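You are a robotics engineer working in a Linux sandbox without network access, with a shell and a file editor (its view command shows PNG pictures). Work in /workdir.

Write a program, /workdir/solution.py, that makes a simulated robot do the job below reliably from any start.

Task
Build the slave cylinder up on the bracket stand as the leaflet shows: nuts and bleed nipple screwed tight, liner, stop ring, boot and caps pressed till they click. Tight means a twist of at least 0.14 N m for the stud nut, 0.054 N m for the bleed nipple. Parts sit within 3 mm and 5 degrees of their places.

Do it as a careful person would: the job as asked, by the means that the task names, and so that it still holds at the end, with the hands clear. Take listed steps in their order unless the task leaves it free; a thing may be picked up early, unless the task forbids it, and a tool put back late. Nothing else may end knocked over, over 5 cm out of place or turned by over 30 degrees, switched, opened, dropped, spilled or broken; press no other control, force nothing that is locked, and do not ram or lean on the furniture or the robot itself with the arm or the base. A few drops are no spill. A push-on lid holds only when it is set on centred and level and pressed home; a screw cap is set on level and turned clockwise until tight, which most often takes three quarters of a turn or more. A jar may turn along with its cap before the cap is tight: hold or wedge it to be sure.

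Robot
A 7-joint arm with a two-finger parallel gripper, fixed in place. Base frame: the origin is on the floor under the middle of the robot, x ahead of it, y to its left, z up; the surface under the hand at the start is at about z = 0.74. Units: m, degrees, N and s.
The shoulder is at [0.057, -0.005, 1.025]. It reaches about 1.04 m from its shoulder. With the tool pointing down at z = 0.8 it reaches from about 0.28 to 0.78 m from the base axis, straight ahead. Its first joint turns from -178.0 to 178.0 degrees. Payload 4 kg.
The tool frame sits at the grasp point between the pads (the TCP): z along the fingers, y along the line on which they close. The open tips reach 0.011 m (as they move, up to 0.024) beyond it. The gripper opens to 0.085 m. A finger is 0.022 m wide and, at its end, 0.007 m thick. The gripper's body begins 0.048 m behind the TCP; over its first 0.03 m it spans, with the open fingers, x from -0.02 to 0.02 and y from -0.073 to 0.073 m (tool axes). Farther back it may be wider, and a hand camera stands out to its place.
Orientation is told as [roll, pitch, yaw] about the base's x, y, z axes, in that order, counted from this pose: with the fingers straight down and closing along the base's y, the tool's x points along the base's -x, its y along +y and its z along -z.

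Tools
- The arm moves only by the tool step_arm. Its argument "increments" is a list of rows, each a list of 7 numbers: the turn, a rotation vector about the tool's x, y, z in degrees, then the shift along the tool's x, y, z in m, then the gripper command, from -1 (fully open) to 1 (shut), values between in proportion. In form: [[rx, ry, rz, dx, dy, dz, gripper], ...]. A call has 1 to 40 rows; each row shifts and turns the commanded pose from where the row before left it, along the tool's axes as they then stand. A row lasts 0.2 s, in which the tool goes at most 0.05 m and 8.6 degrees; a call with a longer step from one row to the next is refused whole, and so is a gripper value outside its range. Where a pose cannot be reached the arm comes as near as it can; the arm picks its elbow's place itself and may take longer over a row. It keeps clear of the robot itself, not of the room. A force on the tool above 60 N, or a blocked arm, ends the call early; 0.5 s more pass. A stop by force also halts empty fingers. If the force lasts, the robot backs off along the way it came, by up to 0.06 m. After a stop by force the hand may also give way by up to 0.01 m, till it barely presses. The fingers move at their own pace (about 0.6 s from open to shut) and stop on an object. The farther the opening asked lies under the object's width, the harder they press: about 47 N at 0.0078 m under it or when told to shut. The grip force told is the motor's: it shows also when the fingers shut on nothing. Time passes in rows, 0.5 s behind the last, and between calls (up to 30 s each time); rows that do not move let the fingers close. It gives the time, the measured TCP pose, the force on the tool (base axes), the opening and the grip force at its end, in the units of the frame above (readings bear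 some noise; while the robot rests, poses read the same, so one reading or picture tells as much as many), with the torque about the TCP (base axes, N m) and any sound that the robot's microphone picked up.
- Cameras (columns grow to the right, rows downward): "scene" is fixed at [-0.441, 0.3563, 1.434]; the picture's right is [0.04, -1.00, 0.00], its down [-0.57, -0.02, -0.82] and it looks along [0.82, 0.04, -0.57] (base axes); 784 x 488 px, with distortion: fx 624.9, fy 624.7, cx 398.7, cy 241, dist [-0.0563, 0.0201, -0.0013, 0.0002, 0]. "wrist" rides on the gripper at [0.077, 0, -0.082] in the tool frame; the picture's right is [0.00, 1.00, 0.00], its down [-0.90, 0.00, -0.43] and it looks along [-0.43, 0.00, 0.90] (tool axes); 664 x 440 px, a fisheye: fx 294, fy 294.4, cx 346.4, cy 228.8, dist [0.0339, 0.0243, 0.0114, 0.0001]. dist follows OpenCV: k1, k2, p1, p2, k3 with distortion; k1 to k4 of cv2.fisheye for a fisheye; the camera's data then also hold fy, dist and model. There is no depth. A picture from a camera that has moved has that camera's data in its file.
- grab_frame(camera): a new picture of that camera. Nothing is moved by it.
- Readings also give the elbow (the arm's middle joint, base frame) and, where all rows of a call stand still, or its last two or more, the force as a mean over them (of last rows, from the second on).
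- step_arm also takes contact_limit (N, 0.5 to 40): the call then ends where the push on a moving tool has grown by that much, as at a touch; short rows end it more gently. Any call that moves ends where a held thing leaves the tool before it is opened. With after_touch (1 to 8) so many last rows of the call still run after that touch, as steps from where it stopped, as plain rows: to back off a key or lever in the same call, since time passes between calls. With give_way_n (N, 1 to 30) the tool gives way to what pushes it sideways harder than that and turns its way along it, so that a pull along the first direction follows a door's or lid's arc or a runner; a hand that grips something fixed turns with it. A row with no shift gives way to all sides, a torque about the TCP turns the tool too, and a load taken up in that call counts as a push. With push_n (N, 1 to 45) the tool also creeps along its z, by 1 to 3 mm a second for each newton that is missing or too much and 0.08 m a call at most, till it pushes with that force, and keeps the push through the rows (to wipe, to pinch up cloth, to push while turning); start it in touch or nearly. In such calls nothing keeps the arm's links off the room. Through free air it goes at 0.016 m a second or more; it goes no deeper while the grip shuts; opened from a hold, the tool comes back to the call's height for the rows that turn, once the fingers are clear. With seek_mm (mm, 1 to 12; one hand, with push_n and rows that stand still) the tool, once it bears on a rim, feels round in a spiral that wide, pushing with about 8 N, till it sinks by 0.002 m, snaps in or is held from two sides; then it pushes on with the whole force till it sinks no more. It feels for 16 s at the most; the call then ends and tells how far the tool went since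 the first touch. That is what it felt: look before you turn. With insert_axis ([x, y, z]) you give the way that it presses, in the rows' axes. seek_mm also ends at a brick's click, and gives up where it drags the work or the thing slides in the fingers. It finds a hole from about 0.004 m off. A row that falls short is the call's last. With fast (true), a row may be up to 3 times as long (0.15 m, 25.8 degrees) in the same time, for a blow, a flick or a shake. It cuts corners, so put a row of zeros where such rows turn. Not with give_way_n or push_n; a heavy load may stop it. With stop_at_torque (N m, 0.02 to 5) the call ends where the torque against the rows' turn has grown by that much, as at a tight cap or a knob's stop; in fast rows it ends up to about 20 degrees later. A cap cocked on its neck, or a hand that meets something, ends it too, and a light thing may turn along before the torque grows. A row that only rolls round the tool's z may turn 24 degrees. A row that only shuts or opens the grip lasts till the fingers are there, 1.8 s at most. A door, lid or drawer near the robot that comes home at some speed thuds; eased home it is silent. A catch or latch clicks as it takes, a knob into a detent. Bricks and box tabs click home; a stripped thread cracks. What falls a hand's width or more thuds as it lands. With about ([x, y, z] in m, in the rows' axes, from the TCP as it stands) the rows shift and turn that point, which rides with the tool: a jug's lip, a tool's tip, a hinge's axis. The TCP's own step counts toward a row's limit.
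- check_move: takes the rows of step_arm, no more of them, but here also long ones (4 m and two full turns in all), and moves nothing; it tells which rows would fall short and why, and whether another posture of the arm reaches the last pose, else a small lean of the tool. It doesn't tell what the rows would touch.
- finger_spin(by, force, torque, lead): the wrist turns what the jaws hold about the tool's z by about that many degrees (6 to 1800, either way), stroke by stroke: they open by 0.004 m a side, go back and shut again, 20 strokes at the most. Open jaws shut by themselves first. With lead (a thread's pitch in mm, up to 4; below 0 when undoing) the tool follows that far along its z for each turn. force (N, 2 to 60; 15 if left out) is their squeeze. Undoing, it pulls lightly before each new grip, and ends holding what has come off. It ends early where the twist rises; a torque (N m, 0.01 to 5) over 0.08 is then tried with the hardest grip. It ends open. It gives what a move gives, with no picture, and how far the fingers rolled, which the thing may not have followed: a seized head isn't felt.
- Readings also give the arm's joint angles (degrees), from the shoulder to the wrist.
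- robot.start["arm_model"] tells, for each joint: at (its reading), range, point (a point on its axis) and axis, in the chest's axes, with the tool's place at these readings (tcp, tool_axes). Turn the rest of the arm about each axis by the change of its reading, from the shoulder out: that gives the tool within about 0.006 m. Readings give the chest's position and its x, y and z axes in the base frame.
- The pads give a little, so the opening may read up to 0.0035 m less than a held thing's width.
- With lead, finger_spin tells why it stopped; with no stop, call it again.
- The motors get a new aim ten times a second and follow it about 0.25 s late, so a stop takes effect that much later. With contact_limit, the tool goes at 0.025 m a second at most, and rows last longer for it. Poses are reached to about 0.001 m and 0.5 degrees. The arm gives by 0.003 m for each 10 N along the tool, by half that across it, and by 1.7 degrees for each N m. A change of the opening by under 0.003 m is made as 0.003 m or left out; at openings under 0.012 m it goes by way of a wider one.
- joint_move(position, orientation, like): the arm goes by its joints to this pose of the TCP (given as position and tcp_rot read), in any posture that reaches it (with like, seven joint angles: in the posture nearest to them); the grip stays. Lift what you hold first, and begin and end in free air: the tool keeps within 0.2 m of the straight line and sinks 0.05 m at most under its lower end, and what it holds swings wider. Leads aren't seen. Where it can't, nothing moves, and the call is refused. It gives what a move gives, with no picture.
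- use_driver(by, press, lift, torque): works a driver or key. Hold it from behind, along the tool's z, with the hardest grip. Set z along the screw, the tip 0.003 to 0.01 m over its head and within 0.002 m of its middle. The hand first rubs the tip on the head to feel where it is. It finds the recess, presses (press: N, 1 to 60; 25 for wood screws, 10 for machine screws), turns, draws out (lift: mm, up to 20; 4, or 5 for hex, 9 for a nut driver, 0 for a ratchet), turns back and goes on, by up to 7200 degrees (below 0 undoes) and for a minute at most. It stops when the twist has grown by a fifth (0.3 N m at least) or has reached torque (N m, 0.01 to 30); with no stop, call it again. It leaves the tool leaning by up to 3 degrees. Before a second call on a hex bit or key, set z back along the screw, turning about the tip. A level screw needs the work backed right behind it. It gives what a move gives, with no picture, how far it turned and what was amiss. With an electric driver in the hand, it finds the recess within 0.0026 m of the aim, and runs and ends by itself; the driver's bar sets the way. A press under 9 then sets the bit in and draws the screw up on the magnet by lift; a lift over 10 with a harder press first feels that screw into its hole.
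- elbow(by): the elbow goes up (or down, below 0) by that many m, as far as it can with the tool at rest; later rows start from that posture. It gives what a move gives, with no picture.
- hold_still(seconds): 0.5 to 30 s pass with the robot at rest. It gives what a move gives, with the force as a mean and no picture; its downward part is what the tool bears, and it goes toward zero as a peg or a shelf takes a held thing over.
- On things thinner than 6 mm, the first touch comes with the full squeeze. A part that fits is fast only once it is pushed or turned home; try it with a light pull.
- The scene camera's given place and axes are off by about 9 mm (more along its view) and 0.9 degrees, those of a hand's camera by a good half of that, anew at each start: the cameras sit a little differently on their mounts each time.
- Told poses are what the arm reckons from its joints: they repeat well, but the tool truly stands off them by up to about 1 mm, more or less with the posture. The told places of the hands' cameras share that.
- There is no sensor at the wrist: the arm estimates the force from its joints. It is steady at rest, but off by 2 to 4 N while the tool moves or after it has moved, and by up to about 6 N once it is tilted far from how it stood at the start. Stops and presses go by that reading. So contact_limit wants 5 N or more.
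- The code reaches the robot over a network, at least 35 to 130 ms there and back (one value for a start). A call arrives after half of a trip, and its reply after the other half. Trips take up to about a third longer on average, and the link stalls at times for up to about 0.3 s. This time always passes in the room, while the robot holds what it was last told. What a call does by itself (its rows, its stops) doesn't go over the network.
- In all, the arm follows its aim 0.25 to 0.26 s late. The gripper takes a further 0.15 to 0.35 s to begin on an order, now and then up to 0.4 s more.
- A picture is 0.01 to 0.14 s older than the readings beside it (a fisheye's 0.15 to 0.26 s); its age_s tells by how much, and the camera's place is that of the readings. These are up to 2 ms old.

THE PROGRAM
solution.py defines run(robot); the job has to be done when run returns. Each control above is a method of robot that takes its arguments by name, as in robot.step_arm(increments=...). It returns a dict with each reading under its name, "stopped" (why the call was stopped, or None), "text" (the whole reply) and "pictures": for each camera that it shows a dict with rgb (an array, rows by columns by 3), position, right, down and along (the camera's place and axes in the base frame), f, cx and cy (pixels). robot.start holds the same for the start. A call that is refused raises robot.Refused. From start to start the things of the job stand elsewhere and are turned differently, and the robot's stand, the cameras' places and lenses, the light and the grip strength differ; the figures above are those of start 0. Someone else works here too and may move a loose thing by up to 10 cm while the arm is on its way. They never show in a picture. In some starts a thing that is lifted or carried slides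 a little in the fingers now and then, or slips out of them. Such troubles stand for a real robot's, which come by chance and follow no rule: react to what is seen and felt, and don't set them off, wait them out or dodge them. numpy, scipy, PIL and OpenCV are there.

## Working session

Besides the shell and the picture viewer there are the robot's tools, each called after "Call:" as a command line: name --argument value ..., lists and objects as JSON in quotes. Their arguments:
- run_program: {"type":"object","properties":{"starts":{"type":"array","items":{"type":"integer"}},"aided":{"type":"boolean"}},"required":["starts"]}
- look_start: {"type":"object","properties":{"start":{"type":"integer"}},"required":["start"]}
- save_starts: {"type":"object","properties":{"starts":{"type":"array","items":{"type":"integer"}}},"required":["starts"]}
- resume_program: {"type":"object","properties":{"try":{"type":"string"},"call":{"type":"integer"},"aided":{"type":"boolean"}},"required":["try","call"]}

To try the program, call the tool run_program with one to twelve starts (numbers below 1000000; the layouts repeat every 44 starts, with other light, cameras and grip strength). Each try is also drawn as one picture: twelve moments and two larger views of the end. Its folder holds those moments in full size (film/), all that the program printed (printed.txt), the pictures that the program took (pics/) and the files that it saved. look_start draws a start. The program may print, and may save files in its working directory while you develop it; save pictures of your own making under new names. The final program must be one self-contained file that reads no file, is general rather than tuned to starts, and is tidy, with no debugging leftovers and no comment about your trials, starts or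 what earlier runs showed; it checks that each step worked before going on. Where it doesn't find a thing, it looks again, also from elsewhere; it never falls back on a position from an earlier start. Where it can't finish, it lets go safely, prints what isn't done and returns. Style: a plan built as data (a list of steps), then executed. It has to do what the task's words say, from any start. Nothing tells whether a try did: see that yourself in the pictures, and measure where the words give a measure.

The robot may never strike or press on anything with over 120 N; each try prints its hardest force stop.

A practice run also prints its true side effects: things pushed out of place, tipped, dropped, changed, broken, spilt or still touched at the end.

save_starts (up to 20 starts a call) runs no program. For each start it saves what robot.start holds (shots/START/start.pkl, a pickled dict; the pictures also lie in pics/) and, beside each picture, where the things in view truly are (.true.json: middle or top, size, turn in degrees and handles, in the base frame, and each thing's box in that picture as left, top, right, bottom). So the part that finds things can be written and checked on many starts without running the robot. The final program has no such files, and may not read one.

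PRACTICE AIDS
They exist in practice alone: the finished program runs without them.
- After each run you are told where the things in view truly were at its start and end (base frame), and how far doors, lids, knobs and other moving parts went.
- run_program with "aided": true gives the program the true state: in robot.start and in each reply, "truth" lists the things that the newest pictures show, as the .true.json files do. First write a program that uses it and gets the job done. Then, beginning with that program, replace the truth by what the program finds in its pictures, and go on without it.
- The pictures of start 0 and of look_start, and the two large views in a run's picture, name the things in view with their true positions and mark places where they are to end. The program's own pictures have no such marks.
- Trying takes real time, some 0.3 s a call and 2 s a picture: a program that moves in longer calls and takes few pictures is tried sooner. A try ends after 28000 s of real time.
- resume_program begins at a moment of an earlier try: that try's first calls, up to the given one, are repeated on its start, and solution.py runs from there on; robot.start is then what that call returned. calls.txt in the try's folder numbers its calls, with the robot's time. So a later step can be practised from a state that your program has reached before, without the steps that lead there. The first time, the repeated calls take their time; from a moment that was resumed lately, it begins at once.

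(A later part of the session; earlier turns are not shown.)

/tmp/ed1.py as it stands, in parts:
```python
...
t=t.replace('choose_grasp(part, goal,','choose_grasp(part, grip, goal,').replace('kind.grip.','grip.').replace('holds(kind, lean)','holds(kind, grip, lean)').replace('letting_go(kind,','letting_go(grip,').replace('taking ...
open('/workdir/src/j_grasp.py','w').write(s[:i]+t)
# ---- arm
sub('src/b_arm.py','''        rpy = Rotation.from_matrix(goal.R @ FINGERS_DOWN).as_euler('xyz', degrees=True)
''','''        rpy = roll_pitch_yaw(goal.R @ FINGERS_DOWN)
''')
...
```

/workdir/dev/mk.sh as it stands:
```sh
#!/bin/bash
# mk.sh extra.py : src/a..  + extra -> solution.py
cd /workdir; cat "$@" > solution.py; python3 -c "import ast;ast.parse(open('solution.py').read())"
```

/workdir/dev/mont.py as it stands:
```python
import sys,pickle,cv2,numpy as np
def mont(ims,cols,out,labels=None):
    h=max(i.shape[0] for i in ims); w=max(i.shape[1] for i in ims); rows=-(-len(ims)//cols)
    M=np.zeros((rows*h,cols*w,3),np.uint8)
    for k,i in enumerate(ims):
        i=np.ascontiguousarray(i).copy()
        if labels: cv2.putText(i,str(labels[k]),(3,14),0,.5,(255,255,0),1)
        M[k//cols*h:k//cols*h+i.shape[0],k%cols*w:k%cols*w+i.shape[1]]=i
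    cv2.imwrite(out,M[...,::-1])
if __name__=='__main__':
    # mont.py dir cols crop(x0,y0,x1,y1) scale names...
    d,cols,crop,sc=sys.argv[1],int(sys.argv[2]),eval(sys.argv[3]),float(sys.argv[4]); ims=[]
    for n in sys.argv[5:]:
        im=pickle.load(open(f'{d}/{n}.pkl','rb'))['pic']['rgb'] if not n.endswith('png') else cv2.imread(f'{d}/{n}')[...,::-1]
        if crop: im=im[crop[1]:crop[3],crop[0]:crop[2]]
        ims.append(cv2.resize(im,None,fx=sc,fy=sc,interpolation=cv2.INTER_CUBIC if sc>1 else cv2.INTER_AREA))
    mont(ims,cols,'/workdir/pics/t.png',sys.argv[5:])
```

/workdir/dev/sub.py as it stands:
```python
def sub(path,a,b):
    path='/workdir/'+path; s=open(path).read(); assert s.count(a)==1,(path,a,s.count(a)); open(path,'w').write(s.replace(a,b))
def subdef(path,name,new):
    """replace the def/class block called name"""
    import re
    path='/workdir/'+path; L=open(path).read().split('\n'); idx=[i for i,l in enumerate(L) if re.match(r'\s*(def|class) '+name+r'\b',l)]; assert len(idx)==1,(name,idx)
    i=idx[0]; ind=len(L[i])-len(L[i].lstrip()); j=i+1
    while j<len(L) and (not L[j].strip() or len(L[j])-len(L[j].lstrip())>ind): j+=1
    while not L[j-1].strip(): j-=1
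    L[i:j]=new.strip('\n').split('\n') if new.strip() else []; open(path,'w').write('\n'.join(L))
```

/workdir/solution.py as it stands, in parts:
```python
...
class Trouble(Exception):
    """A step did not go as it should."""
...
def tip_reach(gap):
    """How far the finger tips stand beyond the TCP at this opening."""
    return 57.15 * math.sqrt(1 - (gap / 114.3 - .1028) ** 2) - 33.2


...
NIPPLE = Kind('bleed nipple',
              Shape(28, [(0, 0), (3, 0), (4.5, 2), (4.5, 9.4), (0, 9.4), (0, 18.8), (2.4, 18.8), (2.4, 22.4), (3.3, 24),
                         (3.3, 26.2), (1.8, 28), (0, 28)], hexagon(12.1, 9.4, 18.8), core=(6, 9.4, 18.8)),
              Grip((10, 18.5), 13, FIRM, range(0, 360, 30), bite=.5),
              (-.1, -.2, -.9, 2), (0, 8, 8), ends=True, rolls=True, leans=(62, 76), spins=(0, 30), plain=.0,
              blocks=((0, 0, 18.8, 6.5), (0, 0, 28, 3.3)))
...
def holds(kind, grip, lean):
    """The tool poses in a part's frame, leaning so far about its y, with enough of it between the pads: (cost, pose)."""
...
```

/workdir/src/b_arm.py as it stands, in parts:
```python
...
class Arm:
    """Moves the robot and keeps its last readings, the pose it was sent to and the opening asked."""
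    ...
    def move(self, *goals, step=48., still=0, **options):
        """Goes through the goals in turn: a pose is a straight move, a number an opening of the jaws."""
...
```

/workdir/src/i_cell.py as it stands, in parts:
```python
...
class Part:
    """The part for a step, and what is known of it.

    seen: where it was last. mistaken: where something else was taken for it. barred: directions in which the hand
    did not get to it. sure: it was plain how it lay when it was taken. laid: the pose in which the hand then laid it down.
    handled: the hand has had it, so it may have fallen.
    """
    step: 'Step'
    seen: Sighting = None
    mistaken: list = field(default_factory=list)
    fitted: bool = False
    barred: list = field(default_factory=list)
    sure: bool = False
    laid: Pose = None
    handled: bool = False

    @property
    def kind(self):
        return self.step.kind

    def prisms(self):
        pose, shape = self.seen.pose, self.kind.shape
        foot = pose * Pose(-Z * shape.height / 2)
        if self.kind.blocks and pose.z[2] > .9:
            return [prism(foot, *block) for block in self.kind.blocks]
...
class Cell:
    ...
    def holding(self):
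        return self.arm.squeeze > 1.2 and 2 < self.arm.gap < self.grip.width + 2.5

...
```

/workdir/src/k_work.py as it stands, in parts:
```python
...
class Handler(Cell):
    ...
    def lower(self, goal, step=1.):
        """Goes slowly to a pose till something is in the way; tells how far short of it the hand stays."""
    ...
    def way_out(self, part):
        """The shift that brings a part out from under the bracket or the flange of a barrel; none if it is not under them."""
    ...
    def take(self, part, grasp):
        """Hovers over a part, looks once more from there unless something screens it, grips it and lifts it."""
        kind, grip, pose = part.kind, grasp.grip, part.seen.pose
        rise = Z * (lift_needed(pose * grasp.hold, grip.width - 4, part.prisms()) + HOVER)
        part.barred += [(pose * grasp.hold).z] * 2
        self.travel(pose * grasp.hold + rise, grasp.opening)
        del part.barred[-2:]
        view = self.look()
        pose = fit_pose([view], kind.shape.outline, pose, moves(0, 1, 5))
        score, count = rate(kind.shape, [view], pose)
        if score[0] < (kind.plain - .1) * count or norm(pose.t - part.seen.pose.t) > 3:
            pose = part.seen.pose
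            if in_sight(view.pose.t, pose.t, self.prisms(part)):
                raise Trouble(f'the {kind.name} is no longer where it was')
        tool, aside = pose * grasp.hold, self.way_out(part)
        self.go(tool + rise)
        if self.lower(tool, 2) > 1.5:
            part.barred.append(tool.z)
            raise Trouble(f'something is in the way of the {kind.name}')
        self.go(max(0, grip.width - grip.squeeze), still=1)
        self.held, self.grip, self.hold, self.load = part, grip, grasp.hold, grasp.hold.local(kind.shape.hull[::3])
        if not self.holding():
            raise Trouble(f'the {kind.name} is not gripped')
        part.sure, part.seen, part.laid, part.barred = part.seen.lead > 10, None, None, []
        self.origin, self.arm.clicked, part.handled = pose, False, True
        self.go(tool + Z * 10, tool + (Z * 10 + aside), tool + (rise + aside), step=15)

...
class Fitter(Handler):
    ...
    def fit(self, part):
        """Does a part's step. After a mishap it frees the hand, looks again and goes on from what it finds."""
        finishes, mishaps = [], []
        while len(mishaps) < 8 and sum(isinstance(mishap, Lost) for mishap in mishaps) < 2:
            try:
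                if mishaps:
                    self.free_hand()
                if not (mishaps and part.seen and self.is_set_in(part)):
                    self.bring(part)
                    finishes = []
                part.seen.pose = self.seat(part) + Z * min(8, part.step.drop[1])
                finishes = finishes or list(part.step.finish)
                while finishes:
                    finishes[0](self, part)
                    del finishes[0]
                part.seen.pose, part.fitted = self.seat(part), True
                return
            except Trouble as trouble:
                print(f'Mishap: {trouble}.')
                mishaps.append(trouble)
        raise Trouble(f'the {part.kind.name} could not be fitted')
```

View /workdir/pics/t.png

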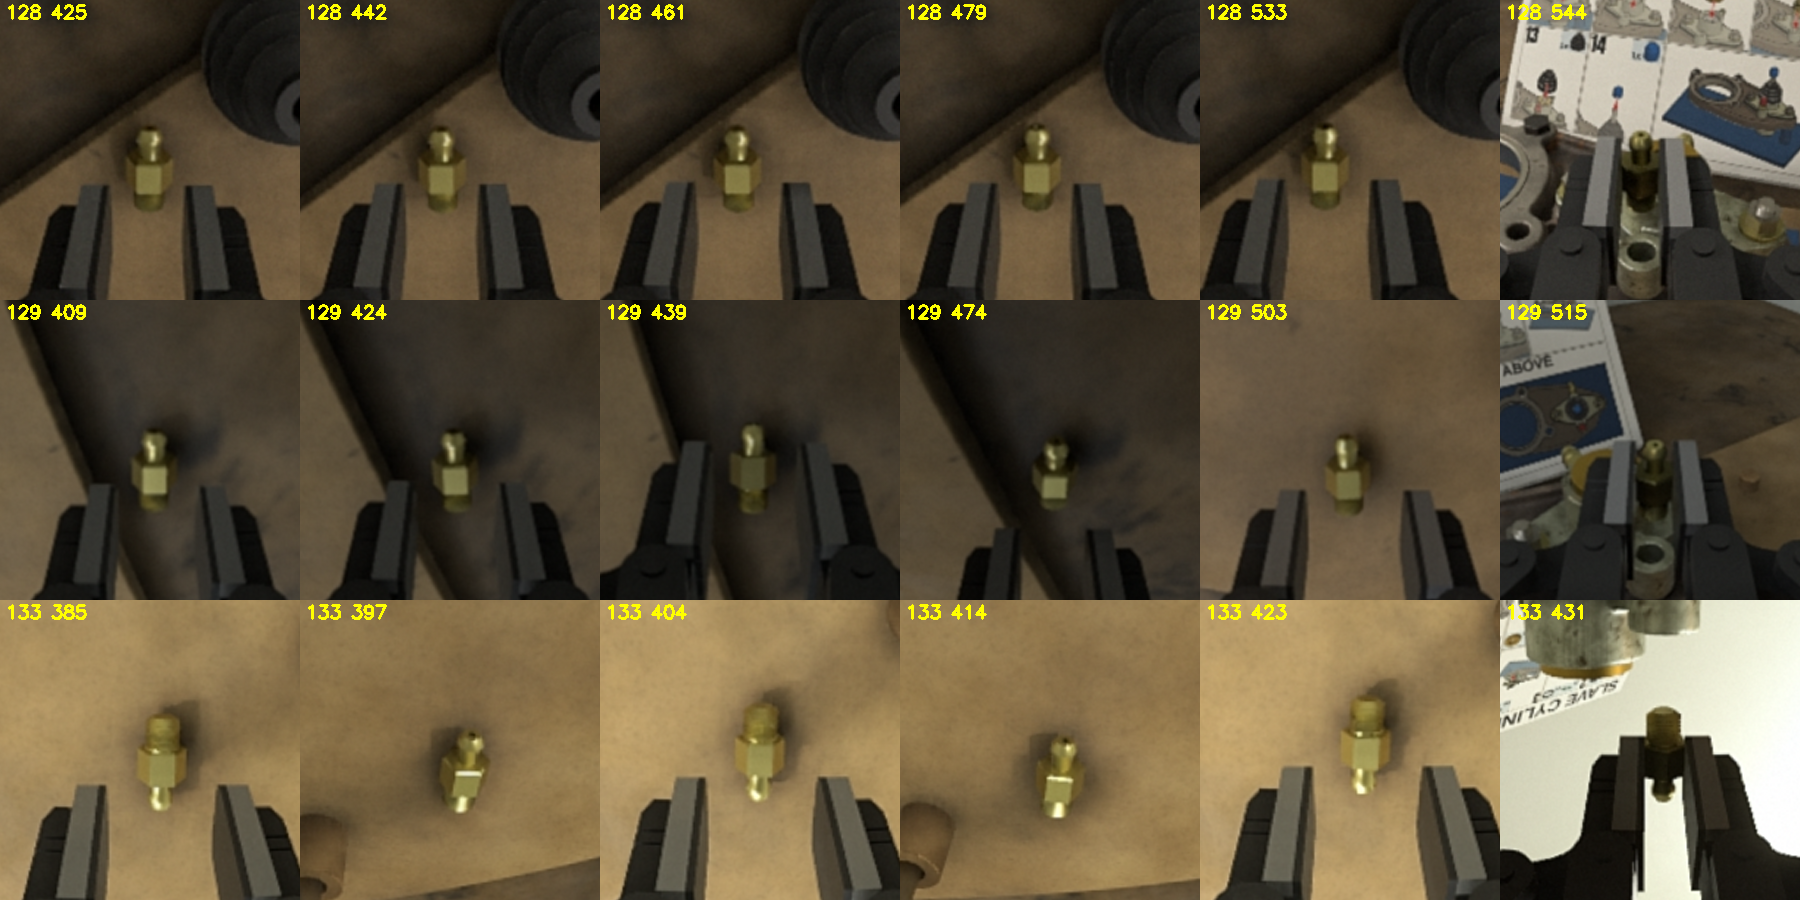

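```bash
cd /workdir; grep -B4 "TROUBLE.*not gripped" runs/0[4-6]*/log.txt | grep -v -E "inspect|grasp_for" | cut -c6-210 | tail -n 40; echo; grep -h "left the tool" runs/06[1-6]*/log.txt | cut -c13-70 | sort | uniq -c; grep -h " take bleed" runs/06[1-6]*/log.txt | sed 's/.*tilt/tilt/' | cut -c1-30 | tr '\n' ';'
```

```text
057_start46/log.txt- 155    539 height_over_seat gasket dz -1 q 0.09 true [ 8.5  4.3 -0.5] 0 cpu 0 pic 29
057_start46/log.txt- 167    573 lower  short 0.0 tip [85.2  6.6 70.3] tilt 0 gap 62.3 sq 0 F [-0.4 -2.7  0.3]   cpu 0 pic 32
057_start46/log.txt: 168    574 TROUBLE take gasket the gasket is not gripped | tip [85.2  6.7 67.8] tilt 0 gap 48.4 sq 0 F [-0.2 -1.8  2.4]   pic 32 ['[88.5  5.6 68.5] 0 -58.0']

057_start46/log.txt- 184    605 height_over_seat gasket dz 0 q 0.10 true [ 8.5  5.1 -0.5] 0 cpu 0 pic 35
057_start46/log.txt- 196    639 lower  short 0.0 tip [85.   6.4 69.8] tilt 0 gap 62.3 sq 0 F [ 0.5 -2.5  0.3]   cpu 0 pic 38
057_start46/log.txt: 197    641 TROUBLE take gasket the gasket is not gripped | tip [85.   6.5 68. ] tilt 0 gap 48.4 sq 0 F [ 0.4 -2.4  2.3]   pic 38 ['[88.   6.3 68.5] 0 -58.0']

057_start46/log.txt- 213    671 height_over_seat gasket dz -1 q 0.09 true [ 8.4  5.  -0.5] 0 cpu 0 pic 41
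057_start46/log.txt- 225    707 lower  short 0.0 tip [85.9  5.8 69.5] tilt 0 gap 62.3 sq 0 F [-1.6 -2.7 -0.5]   cpu 0 pic 44
057_start46/log.txt: 226    708 TROUBLE take gasket the gasket is not gripped | tip [85.9  6.1 68.2] tilt 0 gap 48.7 sq 1 F [-2.2 -3.   1.5]   pic 44 ['[88.   6.1 68.5] 0 -58.0']

057_start46/log.txt- 242    739 height_over_seat gasket dz 0 q 0.09 true [ 8.6  5.  -0.5] 0 cpu 0 pic 47
057_start46/log.txt- 254    775 lower  short 0.0 tip [86.2  6.3 69.8] tilt 0 gap 62.3 sq 0 F [-1.2 -1.3 -0.5]   cpu 0 pic 50
057_start46/log.txt: 255    777 TROUBLE take gasket the gasket is not gripped | tip [86.2  6.4 67.9] tilt 0 gap 48.4 sq 0 F [-0.6 -0.9  1.7]   pic 50 ['[88.1  6.2 68.5] 0 -58.0']

060_start46/log.txt-  38     86 lay_anew gasket  cpu 4 pic 1
060_start46/log.txt-  46    100 lower  short 0.0 tip [ -31.  -168.9    2.3] tilt 0 gap 62.9 sq 0 F [-0.8 -1.9  0.5]   cpu 0 pic 3
060_start46/log.txt:  47    101 TROUBLE take gasket the gasket is not gripped | tip [ -30.6 -168.6    0.5] tilt 0 gap 48.0 sq 1 F [-1.4 -1.9  3.5]   pic 3 ['[ -31.4 -170.5    0.5] 0 -168.0']
060_start46/log.txt-  49    103 free_hand  tip [ -30.7 -169.1   15.4] tilt 0 gap 53.9 sq 0 F [-1.1 -0.3 -0.8]   cpu 0 pic 3
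060_start46/log.txt-  55    113 lower  short 0.0 tip [ -30.2 -169.2    0.6] tilt 0 gap 62.9 sq 0 F [-0.8 -0.6 -0.1]   cpu 0 pic 5
060_start46/log.txt:  56    115 TROUBLE take gasket the gasket is not gripped | tip [ -30.3 -168.6    0.5] tilt 0 gap 48.4 sq 1 F [ 0.5 -1.7  4.8]   pic 5 ['[ -31.4 -170.5    0.5] 0 -168.0']

061_start27/log.txt- 430   1183 lower  short 0.0 tip [119.5 -74.9  15.9] tilt 10 gap 85.1 sq 0 F [-0.6  3.3  0.6]   cpu 0 pic 62
061_start27/log.txt: 431   1184 TROUBLE take rod the rod is not gripped | tip [119.5 -74.2  10.9] tilt 10 gap 71.2 sq 0 F [-0.5  3.2  0.7]   pic 62 ['[353.8  48.8  37.2] 0 -41.0']

061_start27/log.txt- 447   1254 lower  short 0.0 tip [112.8 -74.3  15.8] tilt 10 gap 85.1 sq 0 F [0.  2.1 0.8]   cpu 0 pic 65
061_start27/log.txt: 448   1255 TROUBLE take rod the rod is not gripped | tip [113.  -73.4  10.9] tilt 10 gap 71.2 sq 0 F [0.  1.8 0.5]   pic 65 ['[353.8  48.8  37.2] 0 -41.0']

061_start27/log.txt- 464   1325 lower  short 0.0 tip [109.8 -74.8  16.4] tilt 10 gap 85.1 sq 0 F [0.  0.7 1.9]   cpu 0 pic 68
061_start27/log.txt: 465   1326 TROUBLE take rod the rod is not gripped | tip [109.8 -74.1  11.5] tilt 10 gap 71.2 sq 0 F [-0.2  0.6  1.8]   pic 68 ['[353.8  48.8  37.2] 0 -41.0']

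061_start27/log.txt- 495   1460 lower  short 0.0 tip [113.  -74.2  16.4] tilt 10 gap 85.1 sq 0 F [ 0.3 -0.1  0.1]   cpu 0 pic 74
061_start27/log.txt: 496   1462 TROUBLE take rod the rod is not gripped | tip [112.9 -73.4  11.5] tilt 10 gap 71.2 sq 0 F [ 0.3 -0.1 -0.1]   pic 74 ['[353.8  48.8  37.2] 0 -41.0']

061_start27/log.txt- 512   1531 lower  short 0.0 tip [111.6 -74.4  15.4] tilt 10 gap 85.1 sq 0 F [0.7 0.6 1.5]   cpu 0 pic 77
061_start27/log.txt: 513   1533 TROUBLE take rod the rod is not gripped | tip [112.1 -72.9  11.3] tilt 10 gap 71.2 sq 0 F [ 0.2  0.7 -0.1]   pic 77 ['[353.8  48.8  37.2] 0 -41.0']

061_start27/log.txt- 529   1603 lower  short 0.0 tip [106.3 -75.4  15.8] tilt 10 gap 85.1 sq 0 F [-2.   1.9  2.3]   cpu 0 pic 80
061_start27/log.txt: 530   1604 TROUBLE take rod the rod is not gripped | tip [106.3 -74.   11.2] tilt 10 gap 71.2 sq 0 F [-0.7  1.9  1.7]   pic 80 ['[353.8  48.8  37.2] 0 -41.0']

      5    ! joint_move the held thing left the tool; the commande
      1    ! step_arm stopped in row 16: the held thing left the t
     11    ! step_arm stopped in row 1: the held thing left the to
     19    ! step_arm stopped in row 2: the held thing left the to
      4    ! step_arm stopped in row 3: the held thing left the to
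      4    ! step_arm stopped in row 4: the held thing left the to
      1    ! step_arm stopped in row 5: the held thing left the to
      1 TROUBLE lay_anew piston a move was stopped: the held thing
      2 TROUBLE set_in bleed nipple a move was stopped: the held t
      1 TROUBLE set_in boot a move was stopped: stopped in row 16:
      2 TROUBLE set_in liner a move was stopped: stopped in row 3:
      1 TROUBLE set_in nut a move was stopped: the held thing left
      1 TROUBLE set_in rod a move was stopped: the held thing left
      2 TROUBLE set_in stop ring a move was stopped: stopped in ro
      1 TROUBLE take barrel a move was stopped: stopped in row 4: 
      1 TROUBLE take boot a move was stopped: stopped in row 3: th
      1 TROUBLE take piston a move was stopped: stopped in row 4: 
      1 TROUBLE take rod a move was stopped: stopped in row 4: the
      1 TROUBLE take spring a move was stopped: stopped in row 4: 
tilt 0 gap 13.6 sq 43 F [-0.9 ;tilt 0 gap 13.5 sq 43 F [-3.  ;tilt 9 gap 12.4 sq 38 F [ 1.8 ;tilt 10 gap 12.4 sq 46 F [0.2 ;tilt 1 gap 14.1 sq 51 F [-0.2 ;tilt 10 gap 12.4 sq 34 F [ 0.9;tilt 1 gap 13.7 sq 36 F [-1.2 ;tilt 1 gap 17.7 sq 0 F [-1.6  ;tilt 0 gap 13.6 sq 40 F [-0.5 ;tilt 31 gap 28.0 sq 17 F [0.9 ;tilt 10 gap 12.3 sq 22 F [ 0.7;tilt 10 gap 12.0 sq 38 F [ 0.1;tilt 10 gap 12.3 sq 35 F [-0.4;tilt 1 gap 14.1 sq 36 F [ 1.3 ;tilt 10 gap 12.4 sq 33 F [ 0.8;tilt 10 gap 12.4 sq 31 F [ 0.4;tilt 10 gap 14.0 sq 45 F [ 0.8;tilt 12 gap 12.1 sq 36 F [ 0.1;tilt 10 gap 12.4 sq 38 F [0.3 ;tilt 10 gap 12.4 sq 36 F [ 0. ;tilt 10 gap 12.4 sq 39 F [-0.1;tilt 10 gap 12.4 sq 40 F [-0.2;tilt 4 gap 13.6 sq 42 F [-2.9 ;tilt 3 gap 13.5 sq 24 F [-2.2 ;tilt 4 gap 13.5 sq 28 F [-0.3 ;tilt 5 gap 13.6 sq 42 F [ 0.4 ;
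```

```bash
cd /workdir; grep -B4 -A4 " take bleed.*gap 17.7" runs/06[1-6]*/log.txt | cut -c6-200; echo; grep -h -B3 " take bleed" runs/0[56]*/log.txt | grep -A2 "left the tool" | cut -c1-150 | head -30; grep -n "" runs/083_start128/calls.txt | sed -n '428,434p;446,452p;510,520p' | cut -d: -f2 | tr '\n' ';'
```

```text
061_start40/log.txt- 341    886 height_over_seat stop ring dz 0 q 0.79 true [ 0.9  0.2 -0.1] 0 cpu 0 pic 51
061_start40/log.txt- 341    886 fit stop ring  cpu 4 pic 51
061_start40/log.txt- 352    912 inspect bleed nipple True lying [411.4 -20.1   6.1] tilt 90 q 0.07 lead 14 err [-2.5 -2.1 -0.1] 90 cpu 1 pic 54
061_start40/log.txt- 352    912 grasp_for bleed nipple skew0 cost 11.2 tilt 0->90 open 18 drop 3.6 cpu 11 pic 54
061_start40/log.txt: 356    936 TROUBLE take bleed nipple the bleed nipple is no longer where it was | tip [413.7 -22.3  30.1] tilt 1 gap 17.7 sq 0 F [-1.6  0.1  1.6]   pic 55 ['[413.5 -22.6   5.
061_start40/log.txt- 358    938 free_hand  tip [414.5 -22.   51.9] tilt 1 gap 23.5 sq 0 F [-0.4 -0.4 -1. ]   cpu 0 pic 55
061_start40/log.txt- 364    952 inspect bleed nipple True lying [412.4 -22.8   6.4] tilt 90 q 0.12 lead 11 err [ 0.2 -1.1 -0.4] 90 cpu 1 pic 57
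061_start40/log.txt- 364    952 grasp_for bleed nipple skew0 cost 10.6 tilt 0->90 open 21 drop 3.6 cpu 11 pic 57
061_start40/log.txt- 370    980 lower  short 0.0 tip [415.1 -25.3   3.6] tilt 0 gap 20.7 sq 0 F [0.5 0.4 1.8]   cpu 0 pic 58

428 1092.0 s step_arm;429 1095.4 s step_arm;430 1097.6 s step_arm;431 1098.6 s step_arm;432 1099.8 s step_arm;433 1100.8 s step_arm;434 1101.8 s step_arm;446 1139.9 s step_arm;447 1143.3 s step_arm;448 1145.4 s step_arm;449 1146.8 s step_arm;450 1147.8 s step_arm;451 1149.0 s step_arm;452 1150.5 s joint_move;510 1365.7 s step_arm;511 1369.7 s joint_move;512 1371.7 s step_arm;513 1371.8 s grab_frame;514 1372.7 s step_arm;515 1376.0 s step_arm;516 1377.4 s step_arm;517 1378.8 s step_arm;518 1379.8 s step_arm;519 1383.9 s joint_move;520 1385.1 s step_arm;
```

```bash
cd /workdir; cat > dev/e36.py <<'E'

def run(robot):
    arm=Arm(robot); home=arm.aim
    def say(tag): print('%-10s t %.1f gap %.1f sq %.0f dz %.1f F %s %s'%(tag,arm.reply['t'],arm.gap,arm.squeeze,arm.pose.t[2]-home.t[2],arm.force,arm.stopped[:42]))
    say('start'); wide=arm.gap
    for trial in range(3):
        arm.move(4.,still=1); say('close')
        if trial<2:
            if arm.stopped: arm.move(4.,still=1); say('again')
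            if arm.stopped: arm.move(4.,still=1); say('again')
        arm.move(still=3); say('wait'); arm.move(still=3); say('wait')
        arm.move(wide,home,still=2); say('open')
    for order in (9.,0.):
        arm.move(order,still=1); say('close %d'%order); arm.move(still=3); say('wait'); arm.move(wide,home,still=2)
E
dev/mk.sh src/*.py dev/e36.py
```

```text
(no output)
```

Call:
resume_program --try "083_start128" --call 412

```text
start 128: the program ran to its end; ended at 1075 s after 18 calls; force stops 0; side effects: none; picture: runs/084_start128/film.png
truly, at the start (base frame, m): flange gasket middle [0.535, 0.253, 0.761], turned -90.0 degrees; cylinder barrel middle [0.423, 0.133, 0.793], turned -90.0 degrees; thick washer middle [0.435, 0.265, 0.761], turned -90.0 degrees; thick washer middle [0.435, 0.215, 0.761], turned -90.0 degrees; return spring middle [0.521, -0.444, 0.769], turned 117.0 degrees; cup seal middle [0.513, -0.263, 0.757], turned -111.0 degrees; cylinder piston middle [0.566, -0.27, 0.765], turned 69.0 degrees; clutch rod middle [0.545, -0.405, 0.789], turned -90.0 degrees; steel liner middle [0.548, 0.135, 0.76], turned 99.0 degrees; stud nut middle [0.38, 0.265, 0.763], turned -90.0 degrees; stud nut middle [0.38, 0.215, 0.763], turned -90.0 degrees; brass stop ring middle [0.367, -0.391, 0.756], turned 1.0 degrees; bleed nipple middle [0.475, -0.464, 0.758], turned -38.0 degrees; red dust cap middle [0.357, -0.474, 0.758], turned -97.0 degrees; rubber boot middle [0.424, -0.47, 0.77], turned -22.0 degrees; blue rod tip middle [0.584, -0.447, 0.76], turned -123.0 degrees
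truly, at the end (base frame, m): flange gasket middle [0.496, -0.139, 0.821], turned -90.0 degrees; cylinder barrel middle [0.499, -0.138, 0.81], turned -90.0 degrees; thick washer middle [0.496, -0.178, 0.83], turned -109.0 degrees; thick washer middle [0.496, -0.098, 0.83], turned -102.0 degrees; clutch rod middle [0.545, -0.405, 0.789], turned -90.0 degrees; steel liner middle [0.496, -0.025, 0.812], turned 74.0 degrees; stud nut middle [0.496, -0.178, 0.834], turned -162.0 degrees; stud nut middle [0.496, -0.098, 0.834], turned -163.0 degrees; brass stop ring middle [0.496, -0.136, 0.851], turned -21.0 degrees; bleed nipple middle [0.478, -0.468, 0.758], turned -39.0 degrees; red dust cap middle [0.357, -0.474, 0.758], turned -97.0 degrees; rubber boot middle [0.424, -0.47, 0.77], turned -22.0 degrees; bracket stand middle [0.496, -0.08, 0.797], turned -90.0 degrees; slave cylinder leaflet middle [0.727, -0.165, 0.873], turned -94.0 degrees; slave cylinder job board middle [0.435, -0.08, 0.758], turned -90.0 degrees
start      t 1047.5 gap 21.3 sq 0 dz 0.0 F [-0.6  0.3 -0.2] 
close      t 1050.7 gap 4.0 sq 0 dz 7.6 F [-0.1 -0.4  8.3] 
wait       t 1051.9 gap 4.0 sq 0 dz 7.6 F [-0.1 -0.4  8.3] 
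wait       t 1053.1 gap 4.0 sq 0 dz 7.6 F [ 0.  -0.4  8.2] 
open       t 1055.1 gap 20.8 sq 0 dz 7.9 F [-0.3 -0.8 -1.4] 
close      t 1056.5 gap 4.0 sq 0 dz 7.9 F [-0.3 -0.7 -1.5] 
wait       t 1057.7 gap 4.0 sq 0 dz 7.9 F [-0.3 -0.7 -1.4] 
wait       t 1058.9 gap 4.0 sq 0 dz 7.8 F [-0.4 -0.7 -1.4] 
open       t 1060.7 gap 20.8 sq 0 dz 7.9 F [-0.3 -0.8 -1.4] 
close      t 1062.0 gap 4.0 sq 0 dz 7.9 F [-0.3 -0.9 -1.5] 
wait       t 1063.3 gap 4.0 sq 0 dz 7.9 F [-0.3 -0.8 -1.4] 
wait       t 1064.5 gap 4.0 sq 0 dz 7.9 F [-0.3 -0.8 -1.4] 
open       t 1066.2 gap 20.8 sq 0 dz 7.9 F [-0.3 -0.7 -1.4] 
close 9    t 1067.6 gap 10.0 sq 0 dz 7.9 F [-0.3 -0.8 -1.4] 
wait       t 1068.8 gap 10.0 sq 0 dz 7.9 F [-0.3 -0.8 -1.4] 
close 0    t 1072.0 gap 0.0 sq 45 dz 7.9 F [-0.3 -0.8 -1.4] 
wait       t 1073.2 gap 0.0 sq 46 dz 7.9 F [-0.3 -0.7 -1.4]
```

```bash
cd /workdir; cp dev/solution_083.py solution.py
```

```text
(no output)
```

```bash
cd /workdir; cmp solution.py dev/solution_083.py && echo same; for f in runs/06[1-6]*/log.txt; do grep -B3 " take bleed" $f | grep -E "inspect|lower" | awk '{printf "%s ", $0} END{print ""}' | sed -E 's/.*True (\w+) \[[^]]* ([-0-9.]+) *\] tilt ([0-9]+).*tip \[[^]]* ([-0-9.]+) *\] tilt ([0-9]+) gap ([0-9.]+).*/\1 z \2 tip \4 tilt \5 gap \6;/' | cut -c1-60; done | grep "^ly" | tr '\n' ' '; cd dev; python3 - <<'E'
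from lib import *
for lean in (90,80):
    print(lean,[(round(c,2),(h((0,0,tip_reach(13)))).round(1)[[0,2]].tolist()) for c,h in sorted(holds(NIPPLE,NIPPLE.grip,lean),key=lambda p:p[0]) if abs(h((0,0,tip_reach(13)))[0])<5.3][:14])
E
```

```text
same
lying z 6.3 tip 2.3 tilt 0 gap 25.1; lying z 6.4 tip 1.9 tilt 0 gap 24.8; lying z 6.2 tip 3.9 tilt 10 gap 25.6; lying z 6.4 tip 2.6 tilt 1 gap 24.8; lying z 6.3 tip 4. tilt 10 gap 25.2; lying z 6.4 tip 2.2 tilt 1 gap 25.3; lying z 6.4 tip 3.6 tilt 0 gap 20.7; lying z 6.3 tip 3.7 tilt 10 gap 24.8; lying z 6.3 tip 3.2 tilt 10 gap 24.9; lying z 6.3 tip 2. tilt 1 gap 25.3; lying z 6.4 tip 3.6 tilt 10 gap 25.1; lying z 6.3 tip 3.6 tilt 10 gap 25.1; lying z 6.1 tip 3.3 tilt 10 gap 25.7; lying z 6.4 tip 2.6 tilt 4 gap 25.3; lying z 6.4 tip 3.1 tilt 4 gap 24.8; lying z 6.4 tip 3.1 tilt 5 gap 25.7; 90 [(np.float64(0.11), [-4.2, 0.2]), (np.float64(0.13), [-5.1, 0.2]), (np.float64(0.21), [-3.4, 0.2]), (np.float64(0.48), [-4.2, 3.2]), (np.float64(0.48), [-4.2, -2.8]), (np.float64(0.5), [-5.1, 3.2]), (np.float64(0.5), [-5.1, -2.8]), (np.float64(0.59), [-3.4, 3.2]), (np.float64(0.59), [-3.4, -2.8]), (np.float64(0.92), [-2.5, 0.2]), (np.float64(1.26), [-4.2, 6.2]), (np.float64(1.26), [-4.2, -5.8]), (np.float64(1.28), [-5.1, 6.2]), (np.float64(1.28), [-5.1, -5.8])]
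80 [(np.float64(0.11), [-4.1, -0.5]), (np.float64(0.13), [-5.0, -0.6]), (np.float64(0.32), [-3.3, -0.3]), (np.float64(0.48), [-4.7, 2.5]), (np.float64(0.48), [-3.6, -3.4]), (np.float64(0.5), [-4.5, -3.6]), (np.float64(0.52), [-5.3, -3.7]), (np.float64(0.69), [-3.8, 2.6]), (np.float64(0.69), [-2.8, -3.3]), (np.float64(0.92), [-2.5, -0.2]), (np.float64(1.25), [-5.2, 5.4]), (np.float64(1.25), [-3.1, -6.4]), (np.float64(1.27), [-3.9, -6.5]), (np.float64(1.29), [-4.3, 5.6])]
```

```bash
cd /workdir/dev; cp -r ../src /tmp/src_bak12; python3 - <<'E'
from sub import *
sub('src/k_work.py','''        """Hovers over a part, looks once more from there unless something screens it, grips it and lifts it."""
''','''        """Hovers over a part, looks once more from there unless something screens it, grips it and lifts it.
        Jaws that grip too high ride up over a part, so after a miss they go a little deeper."""
''')
sub('src/k_work.py','''        tool, aside = pose * grasp.hold, self.way_out(part)
''','''        deeper = min(part.misses, 2)
        tool, aside = pose * grasp.hold + -Z * deeper, self.way_out(part)
''')
sub('src/k_work.py','''        if self.lower(tool, 2) > 1.5:
''','''        if self.lower(tool, 2) > 1.5 + deeper:
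''')
sub('src/k_work.py','''        if not self.holding():
            raise Trouble(f'the {kind.name} is not gripped')
        part.sure, part.seen, part.laid, part.barred = part.seen.lead > 10, None, None, []
''','''        if not self.holding():
            part.misses += 1
            raise Trouble(f'the {kind.name} is not gripped')
        part.sure, part.seen, part.laid, part.barred, part.misses = part.seen.lead > 10, None, None, [], 0
''')
sub('src/k_work.py','while len(mishaps) < 8 and','while len(mishaps) < 12 and')
sub('src/i_cell.py','''    handled: the hand has had it, so it may have fallen.
''','''    handled: the hand has had it, so it may have fallen. misses: how often the jaws have just shut without getting it.
''')
sub('src/i_cell.py','''    handled: bool = False
''','''    handled: bool = False
    misses: int = 0
''')
E
cd ..; dev/mk.sh src/*.py; cp solution.py dev/solution_085.py; diff dev/solution_083.py solution.py; awk 'length>130' solution.py | wc -l; python3 -c "import runpy; runpy.run_path('solution.py')"
```

```text
1072c1072
<     handled: the hand has had it, so it may have fallen.
---
>     handled: the hand has had it, so it may have fallen. misses: how often the jaws have just shut without getting it.
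1081a1082
>     misses: int = 0
1542c1543,1544
<         """Hovers over a part, looks once more from there unless something screens it, grips it and lifts it."""
---
>         """Hovers over a part, looks once more from there unless something screens it, grips it and lifts it.
>         Jaws that grip too high ride up over a part, so after a miss they go a little deeper."""
1555c1557,1558
<         tool, aside = pose * grasp.hold, self.way_out(part)
---
>         deeper = min(part.misses, 2)
>         tool, aside = pose * grasp.hold + -Z * deeper, self.way_out(part)
1557c1560
<         if self.lower(tool, 2) > 1.5:
---
>         if self.lower(tool, 2) > 1.5 + deeper:
1562a1566
>             part.misses += 1
1564c1568
<         part.sure, part.seen, part.laid, part.barred = part.seen.lead > 10, None, None, []
---
>         part.sure, part.seen, part.laid, part.barred, part.misses = part.seen.lead > 10, None, None, [], 0
1928c1932
<         while len(mishaps) < 8 and sum(isinstance(mishap, Lost) for mishap in mishaps) < 2:
---
>         while len(mishaps) < 12 and sum(isinstance(mishap, Lost) for mishap in mishaps) < 2:
0
```

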